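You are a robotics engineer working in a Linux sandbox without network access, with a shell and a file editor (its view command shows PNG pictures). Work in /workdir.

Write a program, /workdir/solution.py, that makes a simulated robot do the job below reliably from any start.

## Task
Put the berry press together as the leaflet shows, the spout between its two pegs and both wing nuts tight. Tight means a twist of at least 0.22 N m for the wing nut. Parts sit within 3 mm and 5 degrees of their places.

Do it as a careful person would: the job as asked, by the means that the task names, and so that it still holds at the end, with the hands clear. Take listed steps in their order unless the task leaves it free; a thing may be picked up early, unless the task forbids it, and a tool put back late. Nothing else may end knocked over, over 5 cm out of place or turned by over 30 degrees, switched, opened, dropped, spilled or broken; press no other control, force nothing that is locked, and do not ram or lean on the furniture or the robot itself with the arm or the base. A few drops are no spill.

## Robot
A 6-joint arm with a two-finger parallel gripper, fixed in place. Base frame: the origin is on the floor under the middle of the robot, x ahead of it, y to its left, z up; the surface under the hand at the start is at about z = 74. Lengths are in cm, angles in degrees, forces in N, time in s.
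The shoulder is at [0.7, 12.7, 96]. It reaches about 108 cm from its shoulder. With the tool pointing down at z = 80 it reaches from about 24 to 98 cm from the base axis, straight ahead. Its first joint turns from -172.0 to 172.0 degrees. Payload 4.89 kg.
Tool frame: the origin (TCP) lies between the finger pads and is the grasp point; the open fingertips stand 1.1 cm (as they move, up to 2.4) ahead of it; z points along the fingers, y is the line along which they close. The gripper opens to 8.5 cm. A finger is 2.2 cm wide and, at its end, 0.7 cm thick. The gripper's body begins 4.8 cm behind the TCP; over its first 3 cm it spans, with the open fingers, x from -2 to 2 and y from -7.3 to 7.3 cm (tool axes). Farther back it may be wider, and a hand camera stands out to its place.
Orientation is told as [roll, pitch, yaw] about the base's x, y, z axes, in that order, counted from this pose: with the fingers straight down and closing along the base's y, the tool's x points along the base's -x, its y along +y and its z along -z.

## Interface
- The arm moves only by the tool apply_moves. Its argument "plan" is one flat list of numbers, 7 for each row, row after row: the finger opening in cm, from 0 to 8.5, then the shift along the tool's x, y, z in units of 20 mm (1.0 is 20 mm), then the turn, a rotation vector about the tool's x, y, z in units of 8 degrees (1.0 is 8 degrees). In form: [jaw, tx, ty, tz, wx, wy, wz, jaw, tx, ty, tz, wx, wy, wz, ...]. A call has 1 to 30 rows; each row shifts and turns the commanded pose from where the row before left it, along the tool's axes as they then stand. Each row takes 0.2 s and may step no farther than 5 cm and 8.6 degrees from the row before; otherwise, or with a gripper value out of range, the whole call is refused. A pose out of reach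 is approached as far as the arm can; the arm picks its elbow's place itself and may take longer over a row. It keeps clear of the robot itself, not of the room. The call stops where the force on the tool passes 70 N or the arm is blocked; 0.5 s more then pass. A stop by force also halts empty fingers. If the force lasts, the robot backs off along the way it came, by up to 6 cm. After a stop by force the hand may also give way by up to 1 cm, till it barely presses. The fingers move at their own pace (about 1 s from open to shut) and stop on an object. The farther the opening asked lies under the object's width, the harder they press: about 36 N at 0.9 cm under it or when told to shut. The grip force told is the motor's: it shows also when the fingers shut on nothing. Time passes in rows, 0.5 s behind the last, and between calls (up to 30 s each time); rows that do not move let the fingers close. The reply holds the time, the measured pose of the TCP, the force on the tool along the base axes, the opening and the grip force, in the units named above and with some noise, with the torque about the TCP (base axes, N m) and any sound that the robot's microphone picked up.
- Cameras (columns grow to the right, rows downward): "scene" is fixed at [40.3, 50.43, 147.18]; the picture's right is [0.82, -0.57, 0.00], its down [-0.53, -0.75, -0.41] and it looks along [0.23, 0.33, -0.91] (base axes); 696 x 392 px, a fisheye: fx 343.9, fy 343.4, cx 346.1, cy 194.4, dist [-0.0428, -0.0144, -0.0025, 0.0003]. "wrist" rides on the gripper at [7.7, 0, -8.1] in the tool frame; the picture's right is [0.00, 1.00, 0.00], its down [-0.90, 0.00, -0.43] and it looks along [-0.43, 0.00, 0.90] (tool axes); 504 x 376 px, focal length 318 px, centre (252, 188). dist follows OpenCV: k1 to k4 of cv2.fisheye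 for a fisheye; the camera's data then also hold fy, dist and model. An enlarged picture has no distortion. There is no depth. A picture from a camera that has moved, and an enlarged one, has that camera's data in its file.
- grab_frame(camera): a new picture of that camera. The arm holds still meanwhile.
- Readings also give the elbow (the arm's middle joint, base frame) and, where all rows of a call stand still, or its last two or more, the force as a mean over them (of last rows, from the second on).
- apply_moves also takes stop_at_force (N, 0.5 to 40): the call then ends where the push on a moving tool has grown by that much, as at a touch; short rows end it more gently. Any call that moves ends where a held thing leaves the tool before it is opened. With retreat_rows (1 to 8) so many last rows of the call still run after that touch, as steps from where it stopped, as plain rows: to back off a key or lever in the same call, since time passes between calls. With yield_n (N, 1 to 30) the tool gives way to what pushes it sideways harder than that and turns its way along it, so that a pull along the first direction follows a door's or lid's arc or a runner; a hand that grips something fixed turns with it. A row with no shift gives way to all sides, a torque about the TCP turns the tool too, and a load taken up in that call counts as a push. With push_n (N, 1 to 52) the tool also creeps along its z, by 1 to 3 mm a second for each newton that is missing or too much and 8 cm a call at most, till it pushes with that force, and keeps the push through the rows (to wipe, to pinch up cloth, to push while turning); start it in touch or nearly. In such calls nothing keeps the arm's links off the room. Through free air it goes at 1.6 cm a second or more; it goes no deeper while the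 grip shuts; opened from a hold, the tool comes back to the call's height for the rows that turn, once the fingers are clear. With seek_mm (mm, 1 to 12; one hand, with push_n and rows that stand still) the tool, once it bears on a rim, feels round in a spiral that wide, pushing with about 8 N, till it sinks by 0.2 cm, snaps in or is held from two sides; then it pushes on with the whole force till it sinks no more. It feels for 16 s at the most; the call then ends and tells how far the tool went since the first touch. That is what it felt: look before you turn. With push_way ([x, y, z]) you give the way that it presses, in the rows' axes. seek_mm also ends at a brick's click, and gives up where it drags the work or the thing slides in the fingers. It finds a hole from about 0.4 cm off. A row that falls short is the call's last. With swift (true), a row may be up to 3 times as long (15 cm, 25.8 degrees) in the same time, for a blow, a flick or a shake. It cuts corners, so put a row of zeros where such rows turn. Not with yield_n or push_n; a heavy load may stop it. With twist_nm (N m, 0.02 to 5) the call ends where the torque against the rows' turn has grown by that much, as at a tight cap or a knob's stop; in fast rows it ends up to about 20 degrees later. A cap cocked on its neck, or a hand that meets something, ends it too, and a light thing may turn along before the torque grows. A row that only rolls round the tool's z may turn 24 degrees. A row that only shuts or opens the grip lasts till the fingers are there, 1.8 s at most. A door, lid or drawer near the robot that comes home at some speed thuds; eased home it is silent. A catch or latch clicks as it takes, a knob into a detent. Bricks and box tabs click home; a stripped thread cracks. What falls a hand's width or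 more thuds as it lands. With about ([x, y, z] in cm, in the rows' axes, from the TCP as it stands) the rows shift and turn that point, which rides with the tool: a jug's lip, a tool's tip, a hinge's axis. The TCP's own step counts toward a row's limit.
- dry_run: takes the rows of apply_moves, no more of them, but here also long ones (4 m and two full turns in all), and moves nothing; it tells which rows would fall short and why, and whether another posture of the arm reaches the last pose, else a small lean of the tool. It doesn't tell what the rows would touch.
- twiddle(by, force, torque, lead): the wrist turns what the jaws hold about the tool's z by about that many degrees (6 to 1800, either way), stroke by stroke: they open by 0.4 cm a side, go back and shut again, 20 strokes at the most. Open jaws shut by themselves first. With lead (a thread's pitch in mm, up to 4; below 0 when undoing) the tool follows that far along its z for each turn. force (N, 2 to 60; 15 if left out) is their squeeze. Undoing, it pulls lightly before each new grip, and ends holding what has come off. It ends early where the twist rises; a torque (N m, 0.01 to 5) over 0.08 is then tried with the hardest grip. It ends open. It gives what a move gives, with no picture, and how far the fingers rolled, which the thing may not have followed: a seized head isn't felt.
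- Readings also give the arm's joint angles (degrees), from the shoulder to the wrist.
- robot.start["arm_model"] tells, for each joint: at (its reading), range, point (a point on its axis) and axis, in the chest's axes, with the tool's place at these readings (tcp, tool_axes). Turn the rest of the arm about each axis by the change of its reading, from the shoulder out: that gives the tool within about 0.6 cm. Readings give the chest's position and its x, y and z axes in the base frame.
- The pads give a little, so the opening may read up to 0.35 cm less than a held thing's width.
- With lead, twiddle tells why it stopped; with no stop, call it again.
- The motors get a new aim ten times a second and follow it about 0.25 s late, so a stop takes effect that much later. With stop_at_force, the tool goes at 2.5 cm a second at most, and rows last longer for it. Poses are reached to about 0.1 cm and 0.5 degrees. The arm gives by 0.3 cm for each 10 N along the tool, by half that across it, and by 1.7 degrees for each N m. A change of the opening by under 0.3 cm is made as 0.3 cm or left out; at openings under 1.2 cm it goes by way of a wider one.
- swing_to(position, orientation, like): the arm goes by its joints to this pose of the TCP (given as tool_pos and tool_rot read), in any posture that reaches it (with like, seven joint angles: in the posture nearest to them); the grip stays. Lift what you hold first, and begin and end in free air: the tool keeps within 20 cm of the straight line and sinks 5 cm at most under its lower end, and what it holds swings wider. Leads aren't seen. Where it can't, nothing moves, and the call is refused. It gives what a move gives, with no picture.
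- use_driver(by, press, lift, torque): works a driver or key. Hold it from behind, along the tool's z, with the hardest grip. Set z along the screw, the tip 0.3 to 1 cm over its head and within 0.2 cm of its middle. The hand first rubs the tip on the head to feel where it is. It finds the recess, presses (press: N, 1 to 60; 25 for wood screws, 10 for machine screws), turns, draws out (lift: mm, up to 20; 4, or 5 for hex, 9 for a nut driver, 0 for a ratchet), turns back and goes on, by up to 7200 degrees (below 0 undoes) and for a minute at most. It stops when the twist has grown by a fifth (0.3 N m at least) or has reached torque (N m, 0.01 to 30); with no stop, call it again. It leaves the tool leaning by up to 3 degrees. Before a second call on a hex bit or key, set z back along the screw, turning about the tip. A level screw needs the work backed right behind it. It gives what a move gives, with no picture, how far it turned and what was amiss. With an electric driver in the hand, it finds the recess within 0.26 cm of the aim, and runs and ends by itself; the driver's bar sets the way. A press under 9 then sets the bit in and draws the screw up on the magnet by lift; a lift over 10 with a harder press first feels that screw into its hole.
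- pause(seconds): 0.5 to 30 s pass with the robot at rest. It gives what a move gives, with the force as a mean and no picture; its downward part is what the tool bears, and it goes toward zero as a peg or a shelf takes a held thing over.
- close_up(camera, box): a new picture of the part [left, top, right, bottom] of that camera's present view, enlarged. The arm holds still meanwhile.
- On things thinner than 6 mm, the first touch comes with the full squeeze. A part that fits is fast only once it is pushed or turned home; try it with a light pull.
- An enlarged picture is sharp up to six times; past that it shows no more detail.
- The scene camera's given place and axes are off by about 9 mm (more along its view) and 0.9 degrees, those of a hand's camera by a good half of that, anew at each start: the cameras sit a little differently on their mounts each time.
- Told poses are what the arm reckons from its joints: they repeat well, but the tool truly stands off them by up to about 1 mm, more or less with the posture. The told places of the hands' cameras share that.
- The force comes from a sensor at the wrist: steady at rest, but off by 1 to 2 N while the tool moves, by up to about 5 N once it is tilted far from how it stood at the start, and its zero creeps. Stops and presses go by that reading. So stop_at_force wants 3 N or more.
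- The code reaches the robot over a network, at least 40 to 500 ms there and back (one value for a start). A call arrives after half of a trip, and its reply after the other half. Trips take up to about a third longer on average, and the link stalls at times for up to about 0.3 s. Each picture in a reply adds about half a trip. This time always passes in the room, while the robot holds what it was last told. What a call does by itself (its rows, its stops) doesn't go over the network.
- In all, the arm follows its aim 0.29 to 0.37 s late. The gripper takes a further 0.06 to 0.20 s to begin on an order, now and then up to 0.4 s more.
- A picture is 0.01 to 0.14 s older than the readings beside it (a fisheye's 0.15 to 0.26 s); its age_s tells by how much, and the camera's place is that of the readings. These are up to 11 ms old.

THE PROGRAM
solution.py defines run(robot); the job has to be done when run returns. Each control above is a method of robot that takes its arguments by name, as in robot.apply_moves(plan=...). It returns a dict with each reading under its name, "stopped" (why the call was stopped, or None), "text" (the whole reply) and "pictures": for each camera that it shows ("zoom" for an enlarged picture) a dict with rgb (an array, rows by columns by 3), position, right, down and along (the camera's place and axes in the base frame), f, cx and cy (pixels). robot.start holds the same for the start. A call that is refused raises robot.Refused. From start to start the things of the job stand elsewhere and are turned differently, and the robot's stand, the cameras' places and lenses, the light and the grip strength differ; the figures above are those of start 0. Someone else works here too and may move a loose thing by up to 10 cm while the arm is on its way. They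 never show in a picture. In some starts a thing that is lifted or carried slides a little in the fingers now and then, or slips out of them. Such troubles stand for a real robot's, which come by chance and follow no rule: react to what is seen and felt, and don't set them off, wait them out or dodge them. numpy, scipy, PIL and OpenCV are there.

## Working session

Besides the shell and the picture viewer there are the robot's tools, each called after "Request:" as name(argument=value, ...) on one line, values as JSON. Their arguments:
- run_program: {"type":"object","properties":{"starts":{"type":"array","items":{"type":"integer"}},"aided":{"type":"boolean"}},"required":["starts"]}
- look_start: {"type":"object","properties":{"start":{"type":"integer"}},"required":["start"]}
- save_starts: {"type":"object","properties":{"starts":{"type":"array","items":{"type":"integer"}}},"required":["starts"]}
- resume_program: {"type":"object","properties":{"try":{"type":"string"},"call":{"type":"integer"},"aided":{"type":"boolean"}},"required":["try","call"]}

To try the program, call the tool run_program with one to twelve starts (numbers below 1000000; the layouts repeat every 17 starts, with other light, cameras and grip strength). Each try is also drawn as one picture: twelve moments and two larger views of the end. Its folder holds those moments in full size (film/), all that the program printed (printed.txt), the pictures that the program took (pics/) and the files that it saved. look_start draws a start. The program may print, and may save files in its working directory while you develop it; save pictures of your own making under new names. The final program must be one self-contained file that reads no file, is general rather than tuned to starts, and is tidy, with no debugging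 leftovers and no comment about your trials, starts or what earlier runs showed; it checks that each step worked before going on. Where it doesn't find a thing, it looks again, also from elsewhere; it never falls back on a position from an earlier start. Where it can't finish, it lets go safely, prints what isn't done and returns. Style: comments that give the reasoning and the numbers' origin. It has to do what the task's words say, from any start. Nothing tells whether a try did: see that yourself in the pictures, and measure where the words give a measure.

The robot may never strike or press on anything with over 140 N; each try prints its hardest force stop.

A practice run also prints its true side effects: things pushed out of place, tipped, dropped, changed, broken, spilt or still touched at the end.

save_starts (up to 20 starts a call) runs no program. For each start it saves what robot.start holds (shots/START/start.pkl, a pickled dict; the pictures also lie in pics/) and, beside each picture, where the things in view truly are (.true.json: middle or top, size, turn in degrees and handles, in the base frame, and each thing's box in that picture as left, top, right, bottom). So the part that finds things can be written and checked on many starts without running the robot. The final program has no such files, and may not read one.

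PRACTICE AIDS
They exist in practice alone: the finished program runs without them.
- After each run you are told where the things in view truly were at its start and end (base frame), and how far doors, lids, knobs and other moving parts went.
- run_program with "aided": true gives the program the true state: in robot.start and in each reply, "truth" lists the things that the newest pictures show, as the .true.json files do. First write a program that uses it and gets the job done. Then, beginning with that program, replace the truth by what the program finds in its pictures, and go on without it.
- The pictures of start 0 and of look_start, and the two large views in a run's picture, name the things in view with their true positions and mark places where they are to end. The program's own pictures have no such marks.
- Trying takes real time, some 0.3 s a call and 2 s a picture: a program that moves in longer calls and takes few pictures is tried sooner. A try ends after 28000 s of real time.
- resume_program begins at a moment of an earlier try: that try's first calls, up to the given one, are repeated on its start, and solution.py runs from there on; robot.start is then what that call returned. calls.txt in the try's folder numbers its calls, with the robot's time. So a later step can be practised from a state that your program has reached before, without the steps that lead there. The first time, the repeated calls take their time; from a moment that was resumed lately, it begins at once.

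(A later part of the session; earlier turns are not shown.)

```bash
cd /workdir && cat src/1_geometry.py src/2_shapes.py src/3_arm.py
```

```text
"""Puts the berry press together: pan, eight staves, hoop, ram, beam and two wing nuts.

Lengths are in cm, angles in degrees, and poses are 4 x 4 matrices in the robot's base frame.
Everything is found with the wrist camera: first roughly by colour, then to a few tenths of a
millimetre by fitting the edges of the parts' known shapes to the pictures.
"""
from collections import namedtuple
from contextlib import suppress
from itertools import combinations, islice, product

import cv2
import numpy as np
from scipy.ndimage import gaussian_filter1d, maximum_filter1d
from scipy.spatial.transform import Rotation

TABLE = 74.0                                  # height of the work surface, as the task gives it
EX, EY, UP = np.eye(3)


class Setback(Exception):
    """A step went wrong in a way that another attempt may mend."""


class NoWay(Setback):
    """A move was not begun, since the arm has no clear way."""


# ---------------------------------------------------------------------------------------------
# Poses
# ---------------------------------------------------------------------------------------------

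def norm(v):
    return np.linalg.norm(v, axis=-1)


def unit(v):
    return v / np.maximum(norm(v), 1e-9)[..., None]


def wrap(angle, period=360.0):
    return (angle + period / 2) % period - period / 2


def along(angle):
    """The level unit vector at that bearing."""
    return np.array([np.cos(np.radians(angle)), np.sin(np.radians(angle)), 0.0])


def bearing(v):
    return np.degrees(np.arctan2(v[1], v[0]))


def shift(v):
    pose = np.eye(4)
    pose[:3, 3] = v
    return pose


def turn(vector):
    """The pose that turns about the origin by a rotation vector."""
    pose = np.eye(4)
    pose[:3, :3] = cv2.Rodrigues(np.radians(np.asarray(vector, float)))[0]
    return pose


def rotvec(pose):
    """The rotation vector of a pose; exact for small turns too."""
    r = pose[:3, :3]
    axis = np.array([r[2, 1] - r[1, 2], r[0, 2] - r[2, 0], r[1, 0] - r[0, 1]]) / 2
    if norm(axis) < 1e-6 and np.trace(r) < 0:
        return np.degrees(cv2.Rodrigues(r)[0].ravel())
    return unit(axis) * np.degrees(np.arctan2(norm(axis), (np.trace(r) - 1) / 2))


def flat(x, y, z, yaw=0.0):
    return shift([x, y, z]) @ turn(UP * yaw)


def place(pose):
    return pose[:3, 3]


def yaw_of(pose):
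    return bearing(pose[:3, 0])


def tilt_of(pose):
    return np.degrees(np.arccos(np.clip(pose[2, 2], -1, 1)))


def lean_of(axis):
    """The rotation vector that tips the vertical into this direction."""
    side = np.cross(UP, axis)
    return unit(side) * np.degrees(np.arctan2(norm(side), axis[2]))


def moved(pose, points):
    return np.asarray(points, float) @ pose[:3, :3].T + pose[:3, 3]


def at(point, pose):
    """The same orientation at another place."""
    return shift(point - place(pose)) @ pose


inv = np.linalg.inv
DOWN = np.diag([-1.0, 1.0, -1.0, 1.0])        # the tool at zero roll, pitch and yaw


def tool_pose(x, y, z, yaw=0.0, lean=0.0):
    """Fingers down, closing across the yaw; a positive lean points them ahead along the yaw."""
    return flat(x, y, z, yaw) @ DOWN @ turn(-EY * lean)


# ---------------------------------------------------------------------------------------------
# Shapes. All sizes were measured on the parts, from many pictures, to about 0.2 mm.
# Each shape has its origin in the middle of its foot.
# ---------------------------------------------------------------------------------------------

PLATE_TOP = 2.6
ROD_X, ROD_TOP = 10.4, 21.6
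PEGS = [(s * x, y) for s in (1, -1) for x, y in ((6.15, 6.15), (7.12, -4.99), (1.7, -8.94))]
POCKET_RADIUS, POCKET_FLOOR = 5.7, 0.4
STAVE_LENGTH = 11.0
HOLDER_SLOTS = [flat(x, y, 0.8, 90) for x in (-7.5, -2.5, 2.5, 7.5) for y in (-3.4, 3.4)]
HOOP_SEAT = 9.0                               # the hoop's foot over the staves' feet
RAM_SEAT, RAM_HEIGHT = 2.24, 12.0             # the ram stands on the pan's middle plate
BEAM_SEAT, BEAM_HEIGHT = PLATE_TOP + RAM_SEAT + RAM_HEIGHT, 2.2
WING = [(1.05, 0.29), (2.055, 0.66), (2.474, 2.075), (1.784, 2.45), (0.9, 1.35)]


def polygon(sides, apothem, x=0.0, y=0.0):
    """Corners of a regular polygon that has a flat towards +x."""
    radius = apothem / np.cos(np.pi / sides)
    return [[x, y] + radius * along((k + 0.5) * 360 / sides)[:2] for k in range(sides)]


def rectangle(half_x, half_y, x=0.0, y=0.0):
    return [(x + half_x * i, y + half_y * j) for i, j in ((1, -1), (1, 1), (-1, 1), (-1, -1))]


class Shape:
    """A part as convex solids (for collisions and hidden lines) and as points on its edges.

    An edge point is a row of: place, direction, the normals of the two faces that meet there,
    the radius by which the edge is rounded, and whether it shows when both faces are seen.
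    A point with no faces lies on the axis of a rod and stands for one side of its outline.
    """

    def __init__(self):
        self.solids, self.corners, self.edges = [], [], np.zeros((0, 14))

    def solid(self, outline, low, high, pose=np.eye(4)):
        outline = np.array(outline, float)
        sides = unit(np.roll(outline, -1, 0) - outline)
        normals = np.vstack([np.c_[sides[:, 1], -sides[:, 0], 0 * sides[:, 0]], UP, -UP])
        offsets = np.r_[(normals[:-2, :2] * outline).sum(1), high, -low]
        self.solids.append(np.c_[normals, -offsets] @ inv(pose))
        self.corners.append(moved(pose, [(*p, z) for z in (low, high) for p in outline]))

    def line(self, a, b, face1, face2, radius=0.0, crease=False, spacing=0.7):
        a, b = np.array(a, float), np.array(b, float)
        count = max(2, round(norm(b - a) / spacing))
        rows = [[*(a + (b - a) * (k + 1) / (count + 1)), *unit(b - a), *face1, *face2, radius,
                 crease] for k in range(count)]
        self.edges = np.vstack([self.edges, rows])

    def circle(self, x, y, z, radius, up=1, out=1, crease=False, count=32):
        rows = [[*([x, y, z] + radius * e), *np.cross(UP, e), *(e * out), *(UP * up), 0, crease]
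                for e in map(along, np.arange(count) * 360 / count)]
        self.edges = np.vstack([self.edges, rows])

    def rod(self, x, y, low, high, radius, spacing=1.0):
        for side in (1, -1):
            self.line([x, y, low], [x, y, high], 0 * UP, 0 * UP, side * radius, spacing=spacing)

    def octagon(self, z, apothem, up=1, out=1, crease=False, half=None):
        half = half or apothem * np.tan(np.pi / 8)
        for e in map(along, range(0, 360, 45)):
            middle, side = e * apothem + UP * z, np.cross(UP, e) * half
            self.line(middle - side, middle + side, e * out, UP * up, 0, crease)

    def box(self, middle, half, radius=0.0, crease=False, spacing=(0.8, 0.8, 0.8)):
        self.solid(rectangle(*half[:2], *middle[:2]), middle[2] - half[2], middle[2] + half[2])
        for i, s, t in product(range(3), (1, -1), (1, -1)):
            way, face1, face2 = np.roll(np.eye(3), -i, 0) * [[1], [s], [t]]
            centre, reach = middle + (face1 + face2) * half, way * (half[i] - radius)
            self.line(centre - reach, centre + reach, face1, face2, radius, crease, spacing[i])


def base_shape():
    shape = Shape()
    shape.box([0, 0, PLATE_TOP / 2], [12.5, 9.5, PLATE_TOP / 2], 0.3)
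    shape.edges = shape.edges[shape.edges[:, 2] > 0]     # its shadow blurs the plate's foot
    for x in (ROD_X, -ROD_X):
        shape.solid(polygon(8, 0.46, x), PLATE_TOP, ROD_TOP)
        shape.rod(x, 0, 4, 15.5, 0.5)
        shape.rod(x, 0, 16.5, ROD_TOP - 0.2, 0.5, spacing=0.6)
        shape.circle(x, 0, 3.43, 1.1, crease=True, count=14)
        shape.circle(x, 0, ROD_TOP, 0.4, crease=True, count=10)
    for x, y in PEGS:
        shape.solid(polygon(6, 0.36, x, y), PLATE_TOP, 4.1)
        shape.rod(x, y, PLATE_TOP, 3.7, 0.4, spacing=0.3)
    return shape


def pan_shape():
    """The spout points along -y; the pockets lie between the two octagons."""
    shape = Shape()
    shape.solid(polygon(24, 8.1), 0, 2.2)
    shape.solid(rectangle(1.2, 1.9, 0, -10), 0, 1.35)
    shape.circle(0, 0, 2.85, 8.22, crease=True, count=72)
    shape.circle(0, 0, 2.85, 7.85, out=-1, crease=True, count=72)
    shape.octagon(2.62, 6.7)
    shape.octagon(2.24, 4.95, crease=True, half=1.8)
    for half, z, up, out in ((1.2, 1.35, UP, 1), (1.2, 0, -UP, 1), (0.9, 1.35, UP, -1)):
        end = np.array([0, -10.7 - half, z])  # dense, since only the spout tells the pan's turn
        shape.line(end - half * EX, end + half * EX, -EY * out, up, 0, z > 0, spacing=0.17)
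        for side in (EX, -EX):
            shape.line(end + half * side, [0, -8.4, z] + half * side, side * out, up, 0, z > 0,
                       spacing=0.17)
    return shape


def stave_shape():
    shape = Shape()
    shape.box([0, 0, STAVE_LENGTH / 2], [1.9, 0.5, STAVE_LENGTH / 2], 0.15, True, (0.2, 0.1, 0.5))
    long_edges = np.abs(shape.edges[:, 5]) > 0.5
    shape.edges[long_edges, 13] = 0           # the light differs too little from side to side
    return shape


def holder_shape():
    shape = Shape()
    shape.box([0, 0, 0.4], [9.5, 6.0, 0.4])
    shape.solid(rectangle(8.8, 5.8), 0.8, 2.8)
    return shape


def hoop_shape():
    shape = Shape()
    for yaw in range(0, 360, 45):
        wall = [(5.35, -2.216), (6.65, -2.755), (6.65, 2.755), (5.35, 2.216)]
        shape.solid(wall, 2.0, 2.3, turn(UP * yaw))
        shape.solid(rectangle(0.2, 2.6, 6.45), 0, 2.0, turn(UP * yaw))
    shape.octagon(2.3, 6.65)
    shape.octagon(0, 6.65, up=-1)
    shape.octagon(2.3, 5.35, out=-1)
    shape.octagon(2.0, 5.35, up=-1, out=-1)
    return shape


def ram_shape():
    shape = Shape()
    shape.solid(polygon(24, 4.88), 0, 1.83)
    shape.solid(polygon(16, 1.57), 1.83, RAM_HEIGHT)
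    shape.circle(0, 0, 1.83, 4.92, count=48)
    shape.circle(0, 0, 0, 4.92, up=-1, count=48)
    shape.circle(0, 0, RAM_HEIGHT, 1.6, crease=True, count=24)
    shape.rod(0, 0, 2.2, RAM_HEIGHT, 1.6, spacing=0.5)
    return shape


def beam_shape():
    shape = Shape()
    shape.box([0, 0, BEAM_HEIGHT / 2], [12.4, 1.8, BEAM_HEIGHT / 2], 0.1, spacing=(0.9, 0.25, 0.4))
    for x in (ROD_X, -ROD_X):
        shape.circle(x, 0, BEAM_HEIGHT, 0.57, out=-1, crease=True, count=20)
    return shape


def nut_shape():
    """The wings stand along x."""
    shape = Shape()
    shape.solid(polygon(16, 1.03), 0, 1.33)
    shape.circle(0, 0, 1.33, 1.05, crease=True, count=24)
    shape.circle(0, 0, 0, 1.05, up=-1, count=24)
    shape.circle(0, 0, 1.33, 0.55, out=-1, crease=True, count=16)
    shape.rod(0, 0, 0, 1.33, 1.05, spacing=0.3)
    for yaw in (0, 180):
        upright = turn(UP * yaw) @ turn(EX * 90)
        shape.solid(WING, -0.18, 0.18, upright)
        for a, b, side in ((WING[k], WING[k + 1], s) for k in range(4) for s in (1, -1)):
            rim = unit(moved(upright, [b[1] - a[1], a[0] - b[0], 0]))
            shape.line(*moved(upright, [(*a, side * 0.18), (*b, side * 0.18)]), rim,
                       moved(upright, UP * side), crease=True, spacing=0.25)
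    return shape


def leaflet_shape():
    """An A3 card that leans back on a prop; its printed side faces -y."""
    shape = Shape()
    shape.solid([(0, 0), (19.3, 0), (13.5, 26.5)], -21, 21, turn(UP * 90) @ turn(EX * 90))
    top = np.array([0, 13.5, 26.5])
    front = np.cross(EX, unit(top))
    for s, height in ((-1, 0), (1, 1)):
        shape.line(s * 21 * EX, s * 21 * EX + top, front, s * EX, crease=True, spacing=1.5)
        shape.line(top * height - 21 * EX, top * height + 21 * EX, front, s * unit(top),
                   crease=True, spacing=1.5)
    return shape


BASE, PAN, STAVE, HOLDER = base_shape(), pan_shape(), stave_shape(), holder_shape()
HOOP, RAM, BEAM, NUT = hoop_shape(), ram_shape(), beam_shape(), nut_shape()
LEAFLET = leaflet_shape()


def end_over_end(shape):
    """Staves and beam are the same upside down."""
    return shift(UP * np.vstack(shape.corners)[:, 2].max()) @ turn(EX * 180)


class Thing:
    """One object in the room, at the pose where it is believed to be."""

    def __init__(self, name, shape, pose):
        self.name, self.shape, self.pose = name, shape, pose
        self.handled = False                  # once it was, it may lie any way up

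    def on_table(self, pose):
        """The pose, raised or lowered till the thing touches the table."""
        return shift(UP * (TABLE - moved(pose, np.vstack(self.shape.corners))[:, 2].min())) @ pose

    def points(self):
        return moved(self.pose, self.shape.edges[:, :3])

    def corners(self):
        return moved(self.pose, np.vstack(self.shape.corners))

    def distance(self, solids):
        return solids.distance(np.vstack([self.points(), self.corners()])).min()

    def middle(self):
        return (self.corners().min(0) + self.corners().max(0)) / 2

    def planes(self):
        back = inv(self.pose)
        return [solid @ back for solid in self.shape.solids]


def carry(group, pose):
    """Gives the first thing a new pose; the others keep their places on it."""
    step = pose @ inv(group[0].pose)
    for thing in group:
        thing.pose = step @ thing.pose


class Solids:
    """Many convex solids in one array, for quick tests of distance and of sight."""

    def __init__(self, solids):
        self.planes = np.vstack(solids)
        self.starts = np.cumsum([0] + [len(solid) for solid in solids[:-1]])

    def heights(self, points):
        return points @ self.planes[:, :3].T + self.planes[:, 3]

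    def distance(self, points):
        """How far each point is from the nearest solid; it errs short off corners."""
        return np.maximum.reduceat(self.heights(points), self.starts, 1).min(1)

    def hide(self, points, eye, shrink):
        """Which points the solids, made smaller by shrink, hide from the eye."""
        here, there = self.heights(points) + shrink, self.heights(eye) + shrink
        crossing = here / np.where(np.abs(here - there) < 1e-9, 1e-9, here - there)
        enter = np.where(here > 0, np.where(there > 0, 2, crossing), 0)
        leave = np.where((here <= 0) & (there > 0), crossing, 1)
        return (np.maximum.reduceat(enter, self.starts, 1)
                < np.minimum.reduceat(leave, self.starts, 1)).any(1)


# ---------------------------------------------------------------------------------------------
# The arm
# ---------------------------------------------------------------------------------------------

CAMERA_AT = np.array([7.7, 0.0, -8.1])        # in the tool frame, from the robot's description
CAMERA_WAY = unit(np.array([-0.43, 0.0, 0.90]))
ROLL_LIMIT = 171.0                            # the last joint ends at 175 degrees
MARGINS = (3.0, 1.5)                          # room kept round everything on the way: wish, need


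def fingertip(opening):
    """How far the fingertips stand ahead of the TCP; found by touching the table."""
    return np.interp(opening, [0, 2.6, 5, 7, 8.5], [2.46, 2.42, 2.14, 1.66, 1.13])


def hand_balls(opening):
    """Fingers, links, body and camera as rows of x, y, z and radius in the tool frame."""
    half, tip = opening / 2, fingertip(opening)
    side = [(x, half + 0.35, tip - 0.35, 0.35) for x in (-0.8, 0, 0.8)]
    side += [(x, half + 0.7, tip - back, 0.7) for x in (-0.5, 0.5) for back in (1.2, 2.3, 3.4)]
    side += [(0, half + 1.3, tip - 5.0, 1.5), (0, 2.9 + 0.5 * half, -4.6, 1.9),
             (0, 4.3 + 0.25 * half, -7.0, 2.1)]
    middle = [(0, 0, -7, 2.4), (0, 0, -10.5, 4.3), (0, 0, -14, 4.3), (0, 0, -17.5, 4.5),
              (-4, 0, -12, 2.5), (5.5, 0, -12, 2.2)]
    side += [(x, 0.75, z, 1.15) for x, z in ((7.35, -8.5), (8.7, -9.1), (8, -9.8), (9.35, -10.5))]
    return np.array(side + [(x, -y, z, r) for x, y, z, r in side] + middle)


def finger_solids(opening):
    """What the fingers hide from the camera, a little enlarged."""
    half, tip = opening / 2, fingertip(opening)
    shape = Shape()
    for s in (1, -1):
        shape.solid(rectangle(1.3, 0.9, 0, s * (half + 0.75)), tip - 4, tip + 0.2)
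        shape.solid(rectangle(2.1, 4.0, 0, s * (half + 3.85)), -7.5, tip - 3.3)
    return shape


class Linkage:
    """Closed-form inverse kinematics of the six joints, with lengths from robot.start."""

    def __init__(self, start):
        model = start['arm_model']
        points = np.array(model['point']) + start['chest position']
        across = np.array(model['axis'][1])
        self.root = points[0]
        self.upper_side, self.fore_side, self.wrist_side = (points[[1, 3, 5]] - self.root) @ across
        self.upper = norm(np.cross(points[3] - points[1], across))
        self.fore = norm(np.cross(points[4] - points[3], across))
        self.wrist = abs((points[6] - points[5]) @ model['axis'][5])
        self.hand = (model['tcp'] - np.array(model['point'][5])) @ model['axis'][6]

    def heading(self, pose):
        """The first joint's angle for a pose of the tool."""
        out = place(pose) - self.hand * pose[:3, 2] - self.root
        return bearing(out) - np.degrees(np.arcsin(min(1, self.wrist_side / norm(out[:2]))))

    def solve(self, pose):
        """The last joint's angle, the spare reach and balls round the links; None out of reach."""
        wrist = place(pose) - self.hand * pose[:3, 2]
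        ahead = along(self.heading(pose))
        left = np.cross(UP, ahead)
        spoke = unit(np.cross(pose[:3, 2], left))
        roll = np.degrees(np.arctan2(pose[:3, 1] @ spoke, -pose[:3, 0] @ spoke))
        end = wrist - self.wrist * spoke - self.root
        x, z = end @ ahead, end[2]
        span = np.hypot(x, z)
        spare = self.upper + self.fore - span
        if spare < 0.5 or x < 10:
            return None
        if abs(pose[:3, 2] @ left) > 0.93:    # pointing sideways, the wrist flips or is at its end
            return None
        rise = np.arctan2(z, x) + np.arccos((self.upper ** 2 + span ** 2 - self.fore ** 2)
                                            / (2 * self.upper * span))
        if rise > np.radians(112):            # leaning back further, the elbow meets the body
            return None
        elbow = self.root + self.upper * (np.cos(rise) * ahead + np.sin(rise) * UP)
        fore_end = self.root + x * ahead + z * UP
        links = [(self.root + self.upper_side * left, elbow + self.upper_side * left, 8),
                 (elbow + self.fore_side * left, fore_end + self.fore_side * left, 10),
                 (fore_end, fore_end + self.wrist_side * left, 3),
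                 (fore_end + self.wrist_side * left, wrist, 3)]
        centres = np.vstack([np.linspace(a, b, count) for a, b, count in links])
        return roll, spare, np.c_[centres, np.full(len(centres), 6.8)]    # the links' thickness


class Arm:
    """Moves the tool. Rows are steps from the commanded pose, so that pose is tracked here."""

    def __init__(self, robot, things):
        self.robot, self.things = robot, things
        self.linkage = Linkage(robot.start)
        self.reading = robot.start
        self.aim = self.pose
        self.jaw = 8.5
        self.held, self.hold, self.width = None, None, 0.0    # hold: its pose in the tool frame

    @property
    def pose(self):
        roll, pitch, yaw = self.reading['tool_rot']
        return flat(*self.reading['tool_pos'], yaw) @ turn(EY * pitch) @ turn(EX * roll) @ DOWN

    @property
    def gap(self):
        return self.reading['finger_gap']

    @property
    def roll(self):
        return self.reading['joint angles'][-1]

    def note(self, reading):
        """Takes in a reply, and notices when the held thing has gone."""
        self.reading = reading
        if self.held is None:
            return
        self.held.pose = self.pose @ self.hold
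        if self.gap < self.width - 0.45 or 'left the tool' in (reading['stopped'] or ''):
            lost, self.held, self.aim = self.held, None, self.pose
            lost.pose = lost.on_table(lost.pose)
            raise Setback(f'the {lost.name} slipped out of the fingers')

    # ----- plain moves

    def line(self, start, goal, step, angle, ease=False):
        """Poses along a straight line, turning the way that the last joint allows."""
        def split(pose):
            lean, middle = lean_of(-pose[:3, 2]), self.linkage.heading(pose)
            yaw = middle + wrap(yaw_of(turn(-lean) @ pose @ DOWN) - middle)
            return np.r_[place(pose), lean, yaw]

        a, b = split(start), split(goal)
        size = max(norm(b[:3] - a[:3]) / step, norm(b[3:] - a[3:]) / angle, 1e-3)
        count = int(np.ceil(1.6 * size + 1 if ease else size))
        shares = np.arange(1, count + 1) / count
        if ease:                              # the arm lags its aim: stop at corners, not cut them
            shares = (1 - np.cos(np.pi * shares)) / 2
        return [shift(c[:3]) @ turn(c[3:6]) @ turn(UP * c[6]) @ DOWN
                for c in a + np.outer(shares, b - a)]

    def rows(self, path):
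        steps = [inv(a) @ b for a, b in zip([self.aim] + path, path)]
        return [float(v) for s in steps for v in (self.jaw, *place(s) / 2, *rotvec(s) / 8)]

    def follow(self, path, **stops):
        """Runs a path; tells whether one of the stops that were asked for ended it."""
        for first in range(0, len(path), 30):
            part = path[first:first + 30]
            reading = self.robot.apply_moves(plan=self.rows(part), **stops)
            self.aim = part[-1]
            self.note(reading)
            if reading['stopped'] or 'out of reach' in reading['text']:
                self.aim = self.pose
                if stops and 'asked' in (reading['stopped'] or ''):
                    return True
                raise Setback(f"the arm stopped short ({reading['stopped'] or 'out of reach'})")
        return False

    def move(self, goal, step=4.4):
        self.follow(self.line(self.aim, goal, step, 7.8, ease=True))

    def rise(self, height, step=2.0):
        self.move(shift(UP * height) @ self.aim, step)

    def settle(self, goal, within=0.05):
        """Moves to the goal and takes out what the joints' friction leaves of the way."""
        if not np.allclose(goal, self.aim):
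            self.move(goal, 2.0)
        for _ in range(3):
            miss = place(goal) - place(self.pose)
            twist = rotvec(goal @ inv(self.pose))
            if norm(miss) < within and norm(twist) < 5 * within:
                break
            self.follow([at(place(self.aim) + miss, turn(twist) @ self.aim)])
            self.aim = goal

    def touch(self, goal, force, step=0.3):
        """Goes slowly towards the goal; tells whether it met something on the way.

        The force reading can jump as the tool starts, so a stop far from the goal is tried again.
        """
        for _ in range(2):
            met = self.follow(self.line(self.aim, goal, step, 2.0), stop_at_force=force)
            if not met or norm(place(goal) - place(self.pose)) < 0.9:
                break
        return met

    def twist(self, angle, pitch, step, **stops):
        """Rolls about the tool's axis, clockwise from above, and follows a thread down."""
        shares = np.linspace(0, angle, int(np.ceil(abs(angle) / step)) + 1)[1:]
        return self.follow([self.aim @ flat(0, 0, pitch * a / 360, a) for a in shares], **stops)

    def rest(self):
        """A reading whose forces are means, taken after they have settled."""
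        self.note(self.robot.pause(seconds=1.5))
        return self.reading

    def grip(self, opening):
        self.jaw = opening
        self.follow([self.aim])

    def let_go(self, opening):
        self.held = None
        self.grip(opening)

    # ----- moves that keep clear of the things

    def obstacles(self, skip=(), floor=TABLE):
        table = np.array([[0, 0, 1, -floor]])
        return Solids([table] + [solid for thing in self.things for solid in thing.planes()
                                 if thing is not self.held and thing not in skip])

    def room(self, pose, obstacles, opening, cargo=None):
        """The least distance of arm, hand and cargo from the obstacles; -inf out of reach."""
        solved = self.linkage.solve(pose)
        if solved is None or abs(solved[0]) > ROLL_LIMIT:
            return -np.inf
        hand = hand_balls(opening)
        if cargo is not None:
            hand = np.vstack([hand, cargo])
        balls = np.vstack([solved[2], np.c_[moved(pose, hand[:, :3]), hand[:, 3]]])
        if (balls[:, 2] - balls[:, 3]).min() < TABLE - 0.1:
            return -np.inf
        return (obstacles.distance(balls[:, :3]) - balls[:, 3]).min()

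    def ease(self, pose):
        """0 to 1: how far a pose is from the end of the reach (6 cm) and of the roll (25 deg)."""
        roll, spare, _ = self.linkage.solve(pose)
        return min(1, spare / 6, (ROLL_LIMIT - abs(roll)) / 25)

    def cargo(self):
        if self.held is None:
            return None
        points = moved(self.hold, self.held.shape.edges[::2, :3])
        return np.c_[points, np.full(len(points), 0.1)]

    def routes(self, goal):
        """Lists of corners from here to the goal, shortest first: straight, or up and over."""
        def above(pose, height, back):
            inward = -unit(place(pose) * [1, 1, 0])
            return at(np.r_[place(pose)[:2], max(height, pose[2, 3])] + inward * back, pose)

        found = [[goal]]
        heights = np.arange(min(self.aim[2, 3], goal[2, 3]), TABLE + 48, 3.0)
        for height, back1, back2 in product(heights, (0, 7, 16, -7), (0, 7, 16, -7)):
            up, down = above(self.aim, height, back1), above(goal, height, back2)
            if self.linkage.solve(up) is None or self.linkage.solve(down) is None:
                continue
            found.append([up, down, goal])
            if back1 == back2 or 0 in (back1, back2):
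                halfway = self.line(up, down, 1e3, 1e3, ease=True)[0]
                for radius in (46, 60):       # round the front of the press, or clear of the body
                    way = along((bearing(place(up)) + bearing(place(down))) / 2) * radius
                    found.append([up, at(way + UP * halfway[2, 3], halfway), down, goal])

        def length(corners):
            points = np.array([place(pose) for pose in [self.aim] + corners])
            return norm(np.diff(points, axis=0)).sum() + 3 * len(corners)
        return sorted(found, key=length)

    def travel(self, goal, step=4.4):
        """Goes to the goal by the shortest of the routes that is clear of all known things."""
        obstacles, cargo = self.obstacles(), self.cargo()
        opening = max(self.gap, self.jaw)
        near_start, near_goal = (self.room(end, obstacles, opening, cargo) - 0.15
                                 for end in (self.aim, goal))
        if not np.isfinite(near_goal):
            raise NoWay('a pose is out of reach')
        known = {}

        def funnel(pose, end, room):          # a tight place is left and entered steeply
            aside = norm((pose - end)[:2, 3]) + 0.15 * norm(rotvec(pose @ inv(end)))
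            return room + 0.4 * aside

        def clear(a, b, margin):
            key = (a.tobytes(), b.tobytes(), margin)
            if key not in known:
                poses = self.line(a, b, 1.5, 6.0)
                known[key] = all(self.room(pose, obstacles, opening, cargo)
                                 >= min(funnel(pose, a, near_start) if a is self.aim else margin,
                                        funnel(pose, b, near_goal) if b is goal else margin, margin)
                                 for pose in poses[::5] + poses)
            return known[key]

        def paths():
            for margin, corners in product(MARGINS, self.routes(goal)):
                legs = [(a, b) for a, b in zip([self.aim] + corners, corners)
                        if not np.allclose(a, b, atol=1e-3)]
                if all(clear(a, b, margin) for a, b in legs):
                    yield [pose for a, b in legs for pose in self.line(a, b, step, 7.8, ease=True)]

        for path in islice(paths(), 80):
            sparse = path[::-(len(path) // 30 + 1)][::-1]
            if not path or 'fall short' not in self.robot.dry_run(plan=self.rows(sparse))['text']:
                self.follow(path)
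                return
        raise NoWay('there is no clear way for the arm')


def viewing_pose(target, distance, yaw, lean=0.0):
    """The tool pose that has the target in the middle of the part of the picture that the
    fingers leave free, which lies 12 degrees over the camera's axis."""
    pose = tool_pose(0, 0, 0, yaw, lean)
    way = moved(pose @ turn(EY * 12), CAMERA_WAY)
    return at(target - way * distance - moved(pose, CAMERA_AT), pose)
```

```bash
cd /workdir && cat src/4_eye.py
```

```text
# ---------------------------------------------------------------------------------------------
# Seeing
# ---------------------------------------------------------------------------------------------

def ramp(values, low, high):
    return np.clip((values - low) / (high - low), 0, 1)


def lookup(image, pixels, outside=0.0):
    pixels = pixels.astype(np.float32)
    return cv2.remap(image, pixels[..., 0], pixels[..., 1], cv2.INTER_LINEAR,
                     borderValue=outside)


class View:
    """A picture of the wrist camera, with the told poses of camera and tool."""

    def __init__(self, picture, tool, opening):
        self.image = picture['rgb'].astype(np.float32)
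        self.size = np.array(self.image.shape[1::-1])
        self.focal, self.centre = picture['f'], np.array([picture['cx'], picture['cy']]) - 0.5
        u, _, vt = np.linalg.svd(np.c_[picture['right'], picture['down'], picture['along']])
        self.told = shift(picture['position'])
        self.told[:3, :3] = u @ vt
        self.tool = tool
        self.fingers = Thing('fingers', finger_solids(opening), tool)
        self.colours = None

    def project(self, points, mount):
        local = moved(inv(self.told @ mount), points)
        return local[..., :2] / np.maximum(local[..., 2:], 0.1) * self.focal + self.centre

    def colour(self, name):
        """How much each pixel looks like a material, judged against the grey of the table.

        In the logs of red/green and green/blue, the paint lies near (-0.4, 0.3), the wood near
        (0.35, 0.35), brass near (0.4, 1.0), the pan's rim near (-0.1, -0.5), and the red wall,
        which must count as none of them, near (0.7, 0.15).
        """
        if self.colours is None:
            logs = np.log(cv2.GaussianBlur(self.image, (0, 0), 0.7) + 8)
            a, b, light = logs[..., 0] - logs[..., 1], logs[..., 1] - logs[..., 2], logs[..., 1]
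            grey = (np.abs(a) < 0.2) & (np.abs(b) < 0.2) & (light > 4)
            if grey.mean() > 0.2:
                a, b = a - np.median(a[grey]), b - np.median(b[grey])
            self.colours = {
                'green': ramp(b - a, 0.25, 0.5) * ramp(-a, 0.08, 0.2),
                'wood': (ramp(a + b, 0.25, 0.45) * ramp(b - 0.35 * a, 0, 0.08)
                         * ramp(a, 0.05, 0.15) * ramp(b, 0.9, 0.7)),
                'yellowish': ramp(b - 1.05 * a, -0.02, 0.02),     # the holder, but not the staves
                'brass': ramp(b, 0.45, 0.8),
                'blue': ramp(-b, 0.1, 0.35),
                'white': ramp(light, 4.6, 5.55) * ramp(np.hypot(a, b), 0.3, 0.1)}
        return self.colours[name]

    def cover(self, things, mount):
        """For each pixel, the top of the highest of the things' solids that it shows, or 0."""
        cover = np.zeros(self.image.shape[:2], np.float32)
        solids = [moved(thing.pose, corners) for thing in things for corners in thing.shape.corners]
        for corners in sorted(solids, key=lambda corners: corners[:, 2].max()):
            pixels = np.round(self.project(corners, mount)).astype(np.int32)
            cv2.fillConvexPoly(cover, cv2.convexHull(pixels), corners[:, 2].max())
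        return cover


class Outline:
    """Where a view shows a thing's colour, apart from what the other known things explain."""

    def __init__(self, view, thing, things, mount):
        self.view, self.mount, colour = view, mount, COLOURS[thing.shape]
        others = [other for other in things + [view.fingers] if other is not thing]
        holder = [other for other in others if other.shape is HOLDER and thing.shape is STAVE]
        alike = [other for other in others
                 if COLOURS.get(other.shape, colour) == colour and other not in holder]
        brush = np.ones((2 * int(view.focal / 120) + 1,) * 2, np.uint8)     # half a degree each way
        self.cover, alike, holder = (cv2.dilate(view.cover(group, mount), brush)
                                     for group in (others, alike, holder))
        self.cover[alike > 0] = 10 * TABLE
        shown = view.colour(colour) * (alike == 0) * (1 - (holder > 0) * view.colour('yellowish'))
        bare = np.uint8(cv2.blur(shown, (3, 3)) < 0.4)
        self.away = cv2.distanceTransform(bare, cv2.DIST_L2, 3).clip(0, 1e3) / view.focal

    def votes(self, clouds, slack):
        """For clouds of points: 1 where a point lies on the colour, down to -1 where it lies
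        more than slack off, and 0 where it can't be seen; and how large each cloud looks."""
        pixels = self.view.project(clouds, self.mount)
        depth = norm(clouds - place(self.view.told))
        votes = 2 / (1 + (lookup(self.away, pixels) * depth / slack) ** 2) - 1
        votes *= clouds[..., 2] > lookup(self.cover, pixels, 10 * TABLE) - 0.2
        u, v = (pixels - pixels.mean(1, keepdims=True)).T * depth.mean(1) / self.view.focal
        return votes, np.sqrt(np.abs(u.var(0) * v.var(0) - (u * v).mean(0) ** 2))


class Eye:
    def __init__(self, arm):
        self.arm, self.things = arm, arm.things
        self.mount = np.eye(4)                # from the camera's told pose to its true one
        self.random = np.random.default_rng(0)
        self.wide = None

    def snap(self):
        self.wide = self.view_of(self.arm.robot.grab_frame(camera='wrist'), 'wrist')
        return self.wide

    def zoom(self, points, margin=1.0):
        """A picture of the points, enlarged as far as they allow."""
        wide = self.wide                      # any earlier picture tells how the camera sits
        points = moved(wide.tool @ inv(self.arm.pose), points)
        pixels = wide.project(points, self.mount)
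        pad = margin * wide.focal / np.median(norm(points - place(wide.told)))
        low, high = (np.clip(p, 0, wide.size) for p in (pixels.min(0) - pad, pixels.max(0) + pad))
        share = max(((high - low) / wide.size).max(), 1 / 6)     # sharp up to six times
        if share > 0.85:
            return self.snap()
        corner = np.clip((low + high - share * wide.size) / 2, 0, (1 - share) * wide.size)
        box = [int(v) for v in (*corner, *(corner + share * wide.size))]
        return self.view_of(self.arm.robot.close_up(camera='wrist', box=box), 'zoom')

    def view_of(self, reply, name):
        return View(reply['pictures'][name], self.arm.pose, self.arm.gap)

    # ----- rough places, by colour

    def search(self, views, pattern, middle, reach, count=1, floor=TABLE):
        """The best places for a pattern on the table within reach of the middle.

        Each layer of the pattern is compared with a level cut through the room at its height,
        as the views show it on average. So what lies higher or lower than the part, such as
        a table's legs, is smeared and scores badly. Gives pairs of a score and a pose.
        """
        size = max(np.abs(points).max() for _, _, points, _ in pattern.layers)
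        cell = max(0.35, size / 32)
        half, ticks = int(size * 1.42 / cell) + 1, np.arange(-reach - size, reach + size, cell)
        x, y = np.meshgrid(middle[0] + ticks, middle[1] + ticks)
        masks, cuts = [np.float32(view.cover([view.fingers], self.mount) == 0) for view in views], {}
        for colour, height in {layer[:2] for layer in pattern.layers}:
            grid, total, seen = np.dstack([x, y, 0 * x + floor + height]), 0, 0
            for view, mask in zip(views, masks):
                pixels = view.project(grid, self.mount)
                total = total + lookup(view.colour(colour) * mask, pixels)
                seen = seen + lookup(mask, pixels)
            cuts[colour, height] = (total + 0.03) / (seen + 0.1)    # unseen counts as 0.3
        scores = []
        for yaw in pattern.yaws:
            kernels = {key: np.zeros((2 * half + 1,) * 2, np.float32) for key in cuts}
            for colour, height, points, weight in pattern.layers:
                cells = np.round(points @ turn(UP * yaw)[:2, :2].T / cell).astype(int) + half
                np.add.at(kernels[colour, height], tuple(cells.T[::-1]), weight / len(points))
            scores.append(sum(cv2.filter2D(cuts[key], -1, kernels[key]) for key in cuts))
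        best, yaws = np.max(scores, 0), np.argmax(scores, 0)
        best[(np.hypot(x - middle[0], y - middle[1]) > reach) | (np.hypot(x, y) > 125)] = -1
        found = []
        for _ in range(count):
            k = np.unravel_index(best.argmax(), best.shape)
            found.append((best[k], flat(x[k], y[k], floor, pattern.yaws[yaws[k]])))
            best[np.hypot(x - x[k], y - y[k]) < size] = -1
        return found

    def search_freely(self, views, thing, middle, reach):
        """Poses, best first, in which the thing fills most of its colour in all the views.

        Many random poses start at points on which the views agree, and each climbs by trial.
        """
        outlines = [Outline(view, thing, self.things, self.mount) for view in views]
        others, random, count = self.arm.obstacles([thing]), self.random, 160
        ticks, seeds = np.arange(-reach, reach, min(1.2, reach / 16)), []
        x, y = np.meshgrid(middle[0] + ticks, middle[1] + ticks)
        for height in np.arange(0.5, ROD_TOP, 0.9):
            grid = np.dstack([x, y, 0 * x + TABLE + height])
            votes = sum(outline.votes(grid, 0.7)[0] for outline in outlines).ravel()
            seeds += [(votes[k] - 0.03 * height, *grid.reshape(-1, 3)[k])
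                      for k in np.argsort(-votes)[:count]]
        seeds = np.array(sorted(seeds, reverse=True))[:, 1:]
        room = others.distance(seeds)         # it rests on something, so some of it is near that
        seeds = seeds[(room > 0) & (room < 4)][:count]
        if len(seeds) < count:
            return []

        body = filling(thing.shape, random)
        centre = body.mean(0)
        body = body - centre
        levers = np.sqrt(body.var(0).sum() - body.var(0))

        def rate(axes, centres, slack):
            clouds = body @ axes.swapaxes(1, 2) + centres[:, None]
            lift = UP * np.maximum(TABLE - clouds[..., 2].min(1), 0)[:, None]
            marks = [outline.votes(clouds + lift[:, None], slack) for outline in outlines]
            return sum(votes.mean(1) * size for votes, size in marks), centres + lift

        axes = Rotation.random(count, random).as_matrix()
        axes[::3] = Rotation.from_rotvec(np.outer(random.uniform(0, 7, count), UP)).as_matrix()[::3]
        centres = seeds - (axes @ body[random.integers(len(body), size=count), :, None])[..., 0]
        for slack in levers.max() * np.geomspace(0.3, 0.02, 40):
            steps = random.normal(size=(count, 12, 6)) * np.geomspace(0.1, 3, 12)[:, None] * slack
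            steps[:, 0] = 0
            turned = Rotation.from_rotvec(steps[..., 3:].reshape(-1, 3) / levers).as_matrix()
            axes = np.repeat(axes, 12, 0) @ turned
            scores, centres = rate(axes, (centres[:, None] + steps[..., :3]).reshape(-1, 3), slack)
            best = scores.reshape(count, 12).argmax(1) + 12 * np.arange(count)
            axes, centres, scores = axes[best], centres[best], scores[best]

        found = []
        for k in np.argsort(-scores):
            guess = Thing(thing.name, thing.shape, shift(centres[k] - axes[k] @ centre))
            guess.pose[:3, :3] = axes[k]
            if (scores[k] > max(0, 0.6 * scores.max()) and -1 < guess.distance(others) < 1.5
                    and all(norm(guess.corners()[:, None] - other.corners()).min(1).max() > 0.8
                            for other in found)):
                found.append(guess)
        return [guess.pose for guess in found]

    # ----- exact poses, by edges

    def edge_marks(self, view, thing, others, reach):
        """Looks across each edge point of the thing that is in sight, for steps in the picture.

        Gives the points, the directions looked along, and for each point the distances (cm)
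        and the clearness (0 to 1) of the four best steps, and how exact such a distance is.
        """
        eye, edges = place(view.told @ self.mount), thing.shape.edges
        sharp = moved(thing.pose, edges[:, :3])
        way, face1, face2 = (edges[:, k:k + 3] @ thing.pose[:3, :3].T for k in (3, 6, 9))
        sight, faces = unit(eye - sharp), face1 + face2
        across = unit(np.cross(way, sight))
        across[(across * faces).sum(1) < 0] *= -1
        front1, front2, rod = (face1 * sight).sum(1), (face2 * sight).sum(1), norm(faces) < 0.1
        crease = (edges[:, 13] > 0) & (front1 > 0) & (front2 > 0)
        points = sharp + edges[:, 12:13] * (np.where(crease[:, None], unit(faces), across) - faces)
        shown = rod | crease | (front1 * front2 < 0)
        pixels = view.project(points, self.mount)
        shown &= ((pixels > 5) & (pixels < view.size - 6)).all(1)
        shown &= np.abs((way * sight).sum(1)) < 0.98
        shown &= ~Solids(thing.planes()).hide(np.where(rod[:, None], points, sharp), eye, 0.03)
        shown &= ~Solids(others + view.fingers.planes()).hide(points + 0.3 * sight, eye, -0.05)
        points, across, way, pixels = points[shown], across[shown], way[shown], pixels[shown]
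        if len(points) == 0:
            return points, across, np.zeros((0, 4)), np.zeros((0, 4)), np.zeros((0, 1))

        tangent = unit(view.project(points + 0.01 * way, self.mount) - pixels)
        normal = tangent[:, ::-1] * [-1, 1]
        scale = ((view.project(points + 0.01 * across, self.mount) - pixels) * normal).sum(1) * 100
        steps = np.arange(-(n := int(2 * reach * np.median(np.abs(scale))) + 8), n + 1) / 2
        lines = pixels[:, None] + steps[:, None] * normal[:, None]
        profile = np.mean([lookup(view.image, lines + k * tangent[:, None], (np.nan,) * 3)
                           for k in (-2, -1, 0, 1, 2)], 0)
        slope = np.nan_to_num(norm(gaussian_filter1d(profile, 1.6, axis=1, order=1)))
        peaks = np.where(slope >= maximum_filter1d(slope, 5, axis=1), slope, 0)
        peaks[:, [0, 1, -2, -1]] = 0
        rows, best = np.arange(len(points))[:, None], np.argsort(-peaks, 1)[:, :4]
        best = np.clip(best, 1, len(steps) - 2)
        left, top, right = (slope[rows, best + k] for k in (-1, 0, 1))
        offsets = steps[best] + 0.25 * (left - right) / np.minimum(left - 2 * top + right, -1e-6)
        contrast = peaks[rows, best] / (np.nan_to_num(profile.mean(2))[rows, best] + 40)
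        scale = scale[:, None]
        return (points, across, offsets / scale, ramp(contrast, 0.008, 0.04),
                np.hypot(0.03, 0.45 / scale))

    def fit(self, views, group, spread, frame=None, mount_spread=(0,) * 6):
        """Moves a group of things as one till their edges lie on those in the views.

        spread tells how far off the pose may be, in shifts along and turns about the axes of
        frame (level ones at the first thing's foot if left out); with mount_spread the camera's
        mount is fitted too. Gives the share of the edges in sight that were found.
        """
        frame = shift(place(group[0].pose)) if frame is None else frame
        spread = np.r_[spread, mount_spread] * np.tile(np.repeat([1, np.pi / 180], 3), 2)
        others = [[solid for other in self.things if other is not thing for solid in other.planes()]
                  for thing in group]
        local = moved(inv(frame), group[0].points())
        levers = np.sqrt(norm(local)[:, None] ** 2 - local ** 2).max(0)
        reach = max(spread[:3]) + max(levers * spread[3:6]) + max(spread[6:9]) + 40 * max(spread[9:])
        total = np.zeros(12)                  # in units of the spread
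        for stage, window in enumerate((reach, min(reach, 0.25), 0.12)):
            found = []
            for view, (thing, hiding) in product(views, zip(group, others)):
                points, across, *marks = self.edge_marks(view, thing, hiding, window)
                camera = view.told @ self.mount
                slopes = [sign * v @ axes[:3, :3] for sign, axes in ((1, frame), (-1, camera))
                          for v in (across, np.cross(points - place(axes), across))]
                found.append([np.hstack(slopes) * spread, *marks])
            found = [np.vstack(column) for column in zip(*found)]
            if len(found[0]) < 12:
                return 0.0
            change, agree = self.best_change(*found, total, window, stage == 0)
            total += change
            change = change * spread
            step = frame @ shift(change[:3]) @ turn(np.degrees(change[3:6])) @ inv(frame)
            carry(group, step @ group[0].pose)
            self.mount = self.mount @ shift(change[6:9]) @ turn(np.degrees(change[9:]))
        return agree.mean()

    def best_fit(self, views, group, starts, spread, frame=None):
        """Fits from several poses of the first thing, and the best result once more, closely.

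        A highlight beside an edge can pass for it, so staying near the first pose gets a bonus.
        """
        carry(group, starts[0])
        results = [(self.fit(views, group, np.array(spread) / 3, frame) + 0.05, group[0].pose)]
        for start in starts:
            carry(group, start)
            results.append((self.fit(views, group, spread, frame), group[0].pose))
        carry(group, max(results, key=lambda result: result[0])[1])
        return self.fit(views, group, np.array(spread) / 3, frame)

    def best_change(self, slopes, offsets, clear, exact, total, window, widely):
        """The change that puts most points on a clear step: the best of many guesses, each
        improved by least squares with ever less patience for points that lie off."""
        def match(changes, width):
            misses = offsets - (changes @ slopes.T)[..., None]
            return misses, clear * np.exp(-0.5 * (misses / width) ** 2)

        guesses = np.zeros((1, 12))
        if widely:
            tried = self.random.uniform(-1, 1, (2000, 12))
            scores = np.concatenate([match(part, np.hypot(window / 8, exact))[1].max(2).sum(1)
                                     for part in np.split(tried, 20)])
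            guesses = np.vstack([guesses, tried[np.argsort(-scores)[:11]]])
        for slack in window / 4 * 0.65 ** np.arange(10):
            width = np.hypot(slack, exact)
            misses, weights = match(guesses, width)
            nearest = weights.argmax(2)[..., None]
            misses, weights = (np.take_along_axis(v, nearest, 2)[..., 0] for v in (misses, weights))
            weighted = slopes.T * weights[:, None] / (3 * width.T) ** 2   # neighbours err alike
            pull = weighted @ misses[..., None] - 4 * (total + guesses)[..., None]
            guesses = guesses + np.linalg.solve(weighted @ slopes + 4 * np.eye(12), pull)[..., 0]
        agree = match(guesses, 1.5 * exact)[1].max(2)
        best = agree.sum(1).argmax()
        return guesses[best], agree[best]


def filling(shape, random, count=70):
    """Points all over the coloured part of a shape; of the pan, that is only its rim."""
    if shape is PAN:
        return np.array([along(360 * k / count) * 8.03 + UP * 2.8 for k in range(count)])
    corners = np.vstack(shape.corners)
    points = random.uniform(corners.min(0), corners.max(0), (20000, 3))
    depth = -Solids(shape.solids).distance(points)
    points, spread = points[(depth > 0) & (depth < 0.2)], [0]
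    nearest = np.full(len(points), np.inf)
    while len(spread) < count:
        nearest = np.minimum(nearest, norm(points - points[spread[-1]]))
        spread.append(nearest.argmax())
    return points[spread]


COLOURS = {BASE: 'green', HOOP: 'green', PAN: 'blue', NUT: 'brass',
           STAVE: 'wood', HOLDER: 'wood', RAM: 'wood', BEAM: 'wood'}


class Pattern:
    """Where a part shows its colour (positive weights) and where not, at some heights.

    The search tries the yaws. Colour leaves some doubt, so the edges are then fitted from
    each of the variants, which are poses of the part in the pattern's frame.
    """

    def __init__(self, yaws, variants, *layers):
        self.yaws, self.variants = list(yaws), variants
        self.layers = [(colour, height, np.array(points), weight)
                       for colour, height, points, weight in layers]


def turns(period=360, step=360):
    return [turn(UP * yaw) for yaw in range(0, period, step)]


def ring(*radii):
    return [along(a)[:2] * r for r in radii for a in np.arange(0, 360, 20 / max(r, 1))]


def patch(half_x, half_y, x=0.0, y=0.0):
    return list(product(x + np.linspace(-half_x, half_x, int(4 * half_x) + 2),
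                        y + np.linspace(-half_y, half_y, int(4 * half_y) + 2)))


def border(half_x, half_y):
    return [p for p in patch(half_x, half_y) if abs(p[0]) > half_x - 0.6 or abs(p[1]) > half_y - 0.6]


PATTERNS = {
    BASE: Pattern(range(0, 180, 4), turns(), ('green', 1.6, patch(12.2, 9.2), 0.5),
                  ('green', 1.6, border(12.2, 9.2), 0.5), ('green', 1.6, border(14, 11), -1)),
    PAN: Pattern([0], turns(360, 15),             # the rim is thin, so it shows faintly
                 ('blue', 2.85, ring(8.03), 4), ('blue', 2.85, ring(6.8, 9.2), -4)),
    HOOP: Pattern([0], turns(45, 9), ('green', 1.5, ring(5.8, 6.3), 1),
                  ('green', 1.5, ring(2, 4), -0.5), ('green', 1.5, ring(8), -0.5)),
    RAM: Pattern([0], turns(), ('wood', 1.0, ring(2, 3.5, 4.5), 0.6),
                 ('wood', 1.0, ring(6, 6.5), -1), ('wood', 6.0, ring(0.5, 1.2), 0.2),
                 ('wood', 11.0, ring(0.5, 1.2), 0.2)),
    BEAM: Pattern(range(0, 180, 3), [shift(EX * x) for x in (0, -2.4, -1.2, 1.2, 2.4)],
                  ('wood', 1.1, patch(12.2, 1.6), 1), ('wood', 1.1, border(13.8, 3.2), -1)),
    NUT: Pattern(range(0, 180, 12), turns(180, 20), ('brass', 0.8, ring(0.8), 0.75),
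                 ('brass', 1.6, patch(0.4, 0, 1.7) + patch(0.4, 0, -1.7), 0.5),
                 ('brass', 0.8, ring(3.5), -1.25)),
    HOLDER: Pattern(range(0, 180, 4), turns(), ('wood', 0.8, patch(9.2, 5.7), 0.5),
                    ('wood', 0.8, border(9.2, 5.7), 0.5), ('wood', 0.8, border(10.8, 7.3), -1)),
    LEAFLET: Pattern(range(0, 360, 4), turns(),   # a white card with three dark drawings
                     ('white', 4.6, [p for x in (-18, 0, 18) for p in patch(2.5, 0.5, x, 2.3)], 0.6),
                     ('white', 4.6, patch(2.5, 0.5, -10, 2.3) + patch(3, 0.5, 10, 2.3), -0.6),
                     ('white', 4.6, patch(0.6, 0.5, -23, 2.3) + patch(0.6, 0.5, 23, 2.3), -0.2),
                     ('white', 19, patch(0.6, 0.3, -19.8, 9.6) + patch(0.6, 0.3, 19.8, 9.6), 0.4),
                     ('white', 19, [(-15.3, 9.6), (-23, 9.6), (23, 9.6)], -0.3)),
}
```

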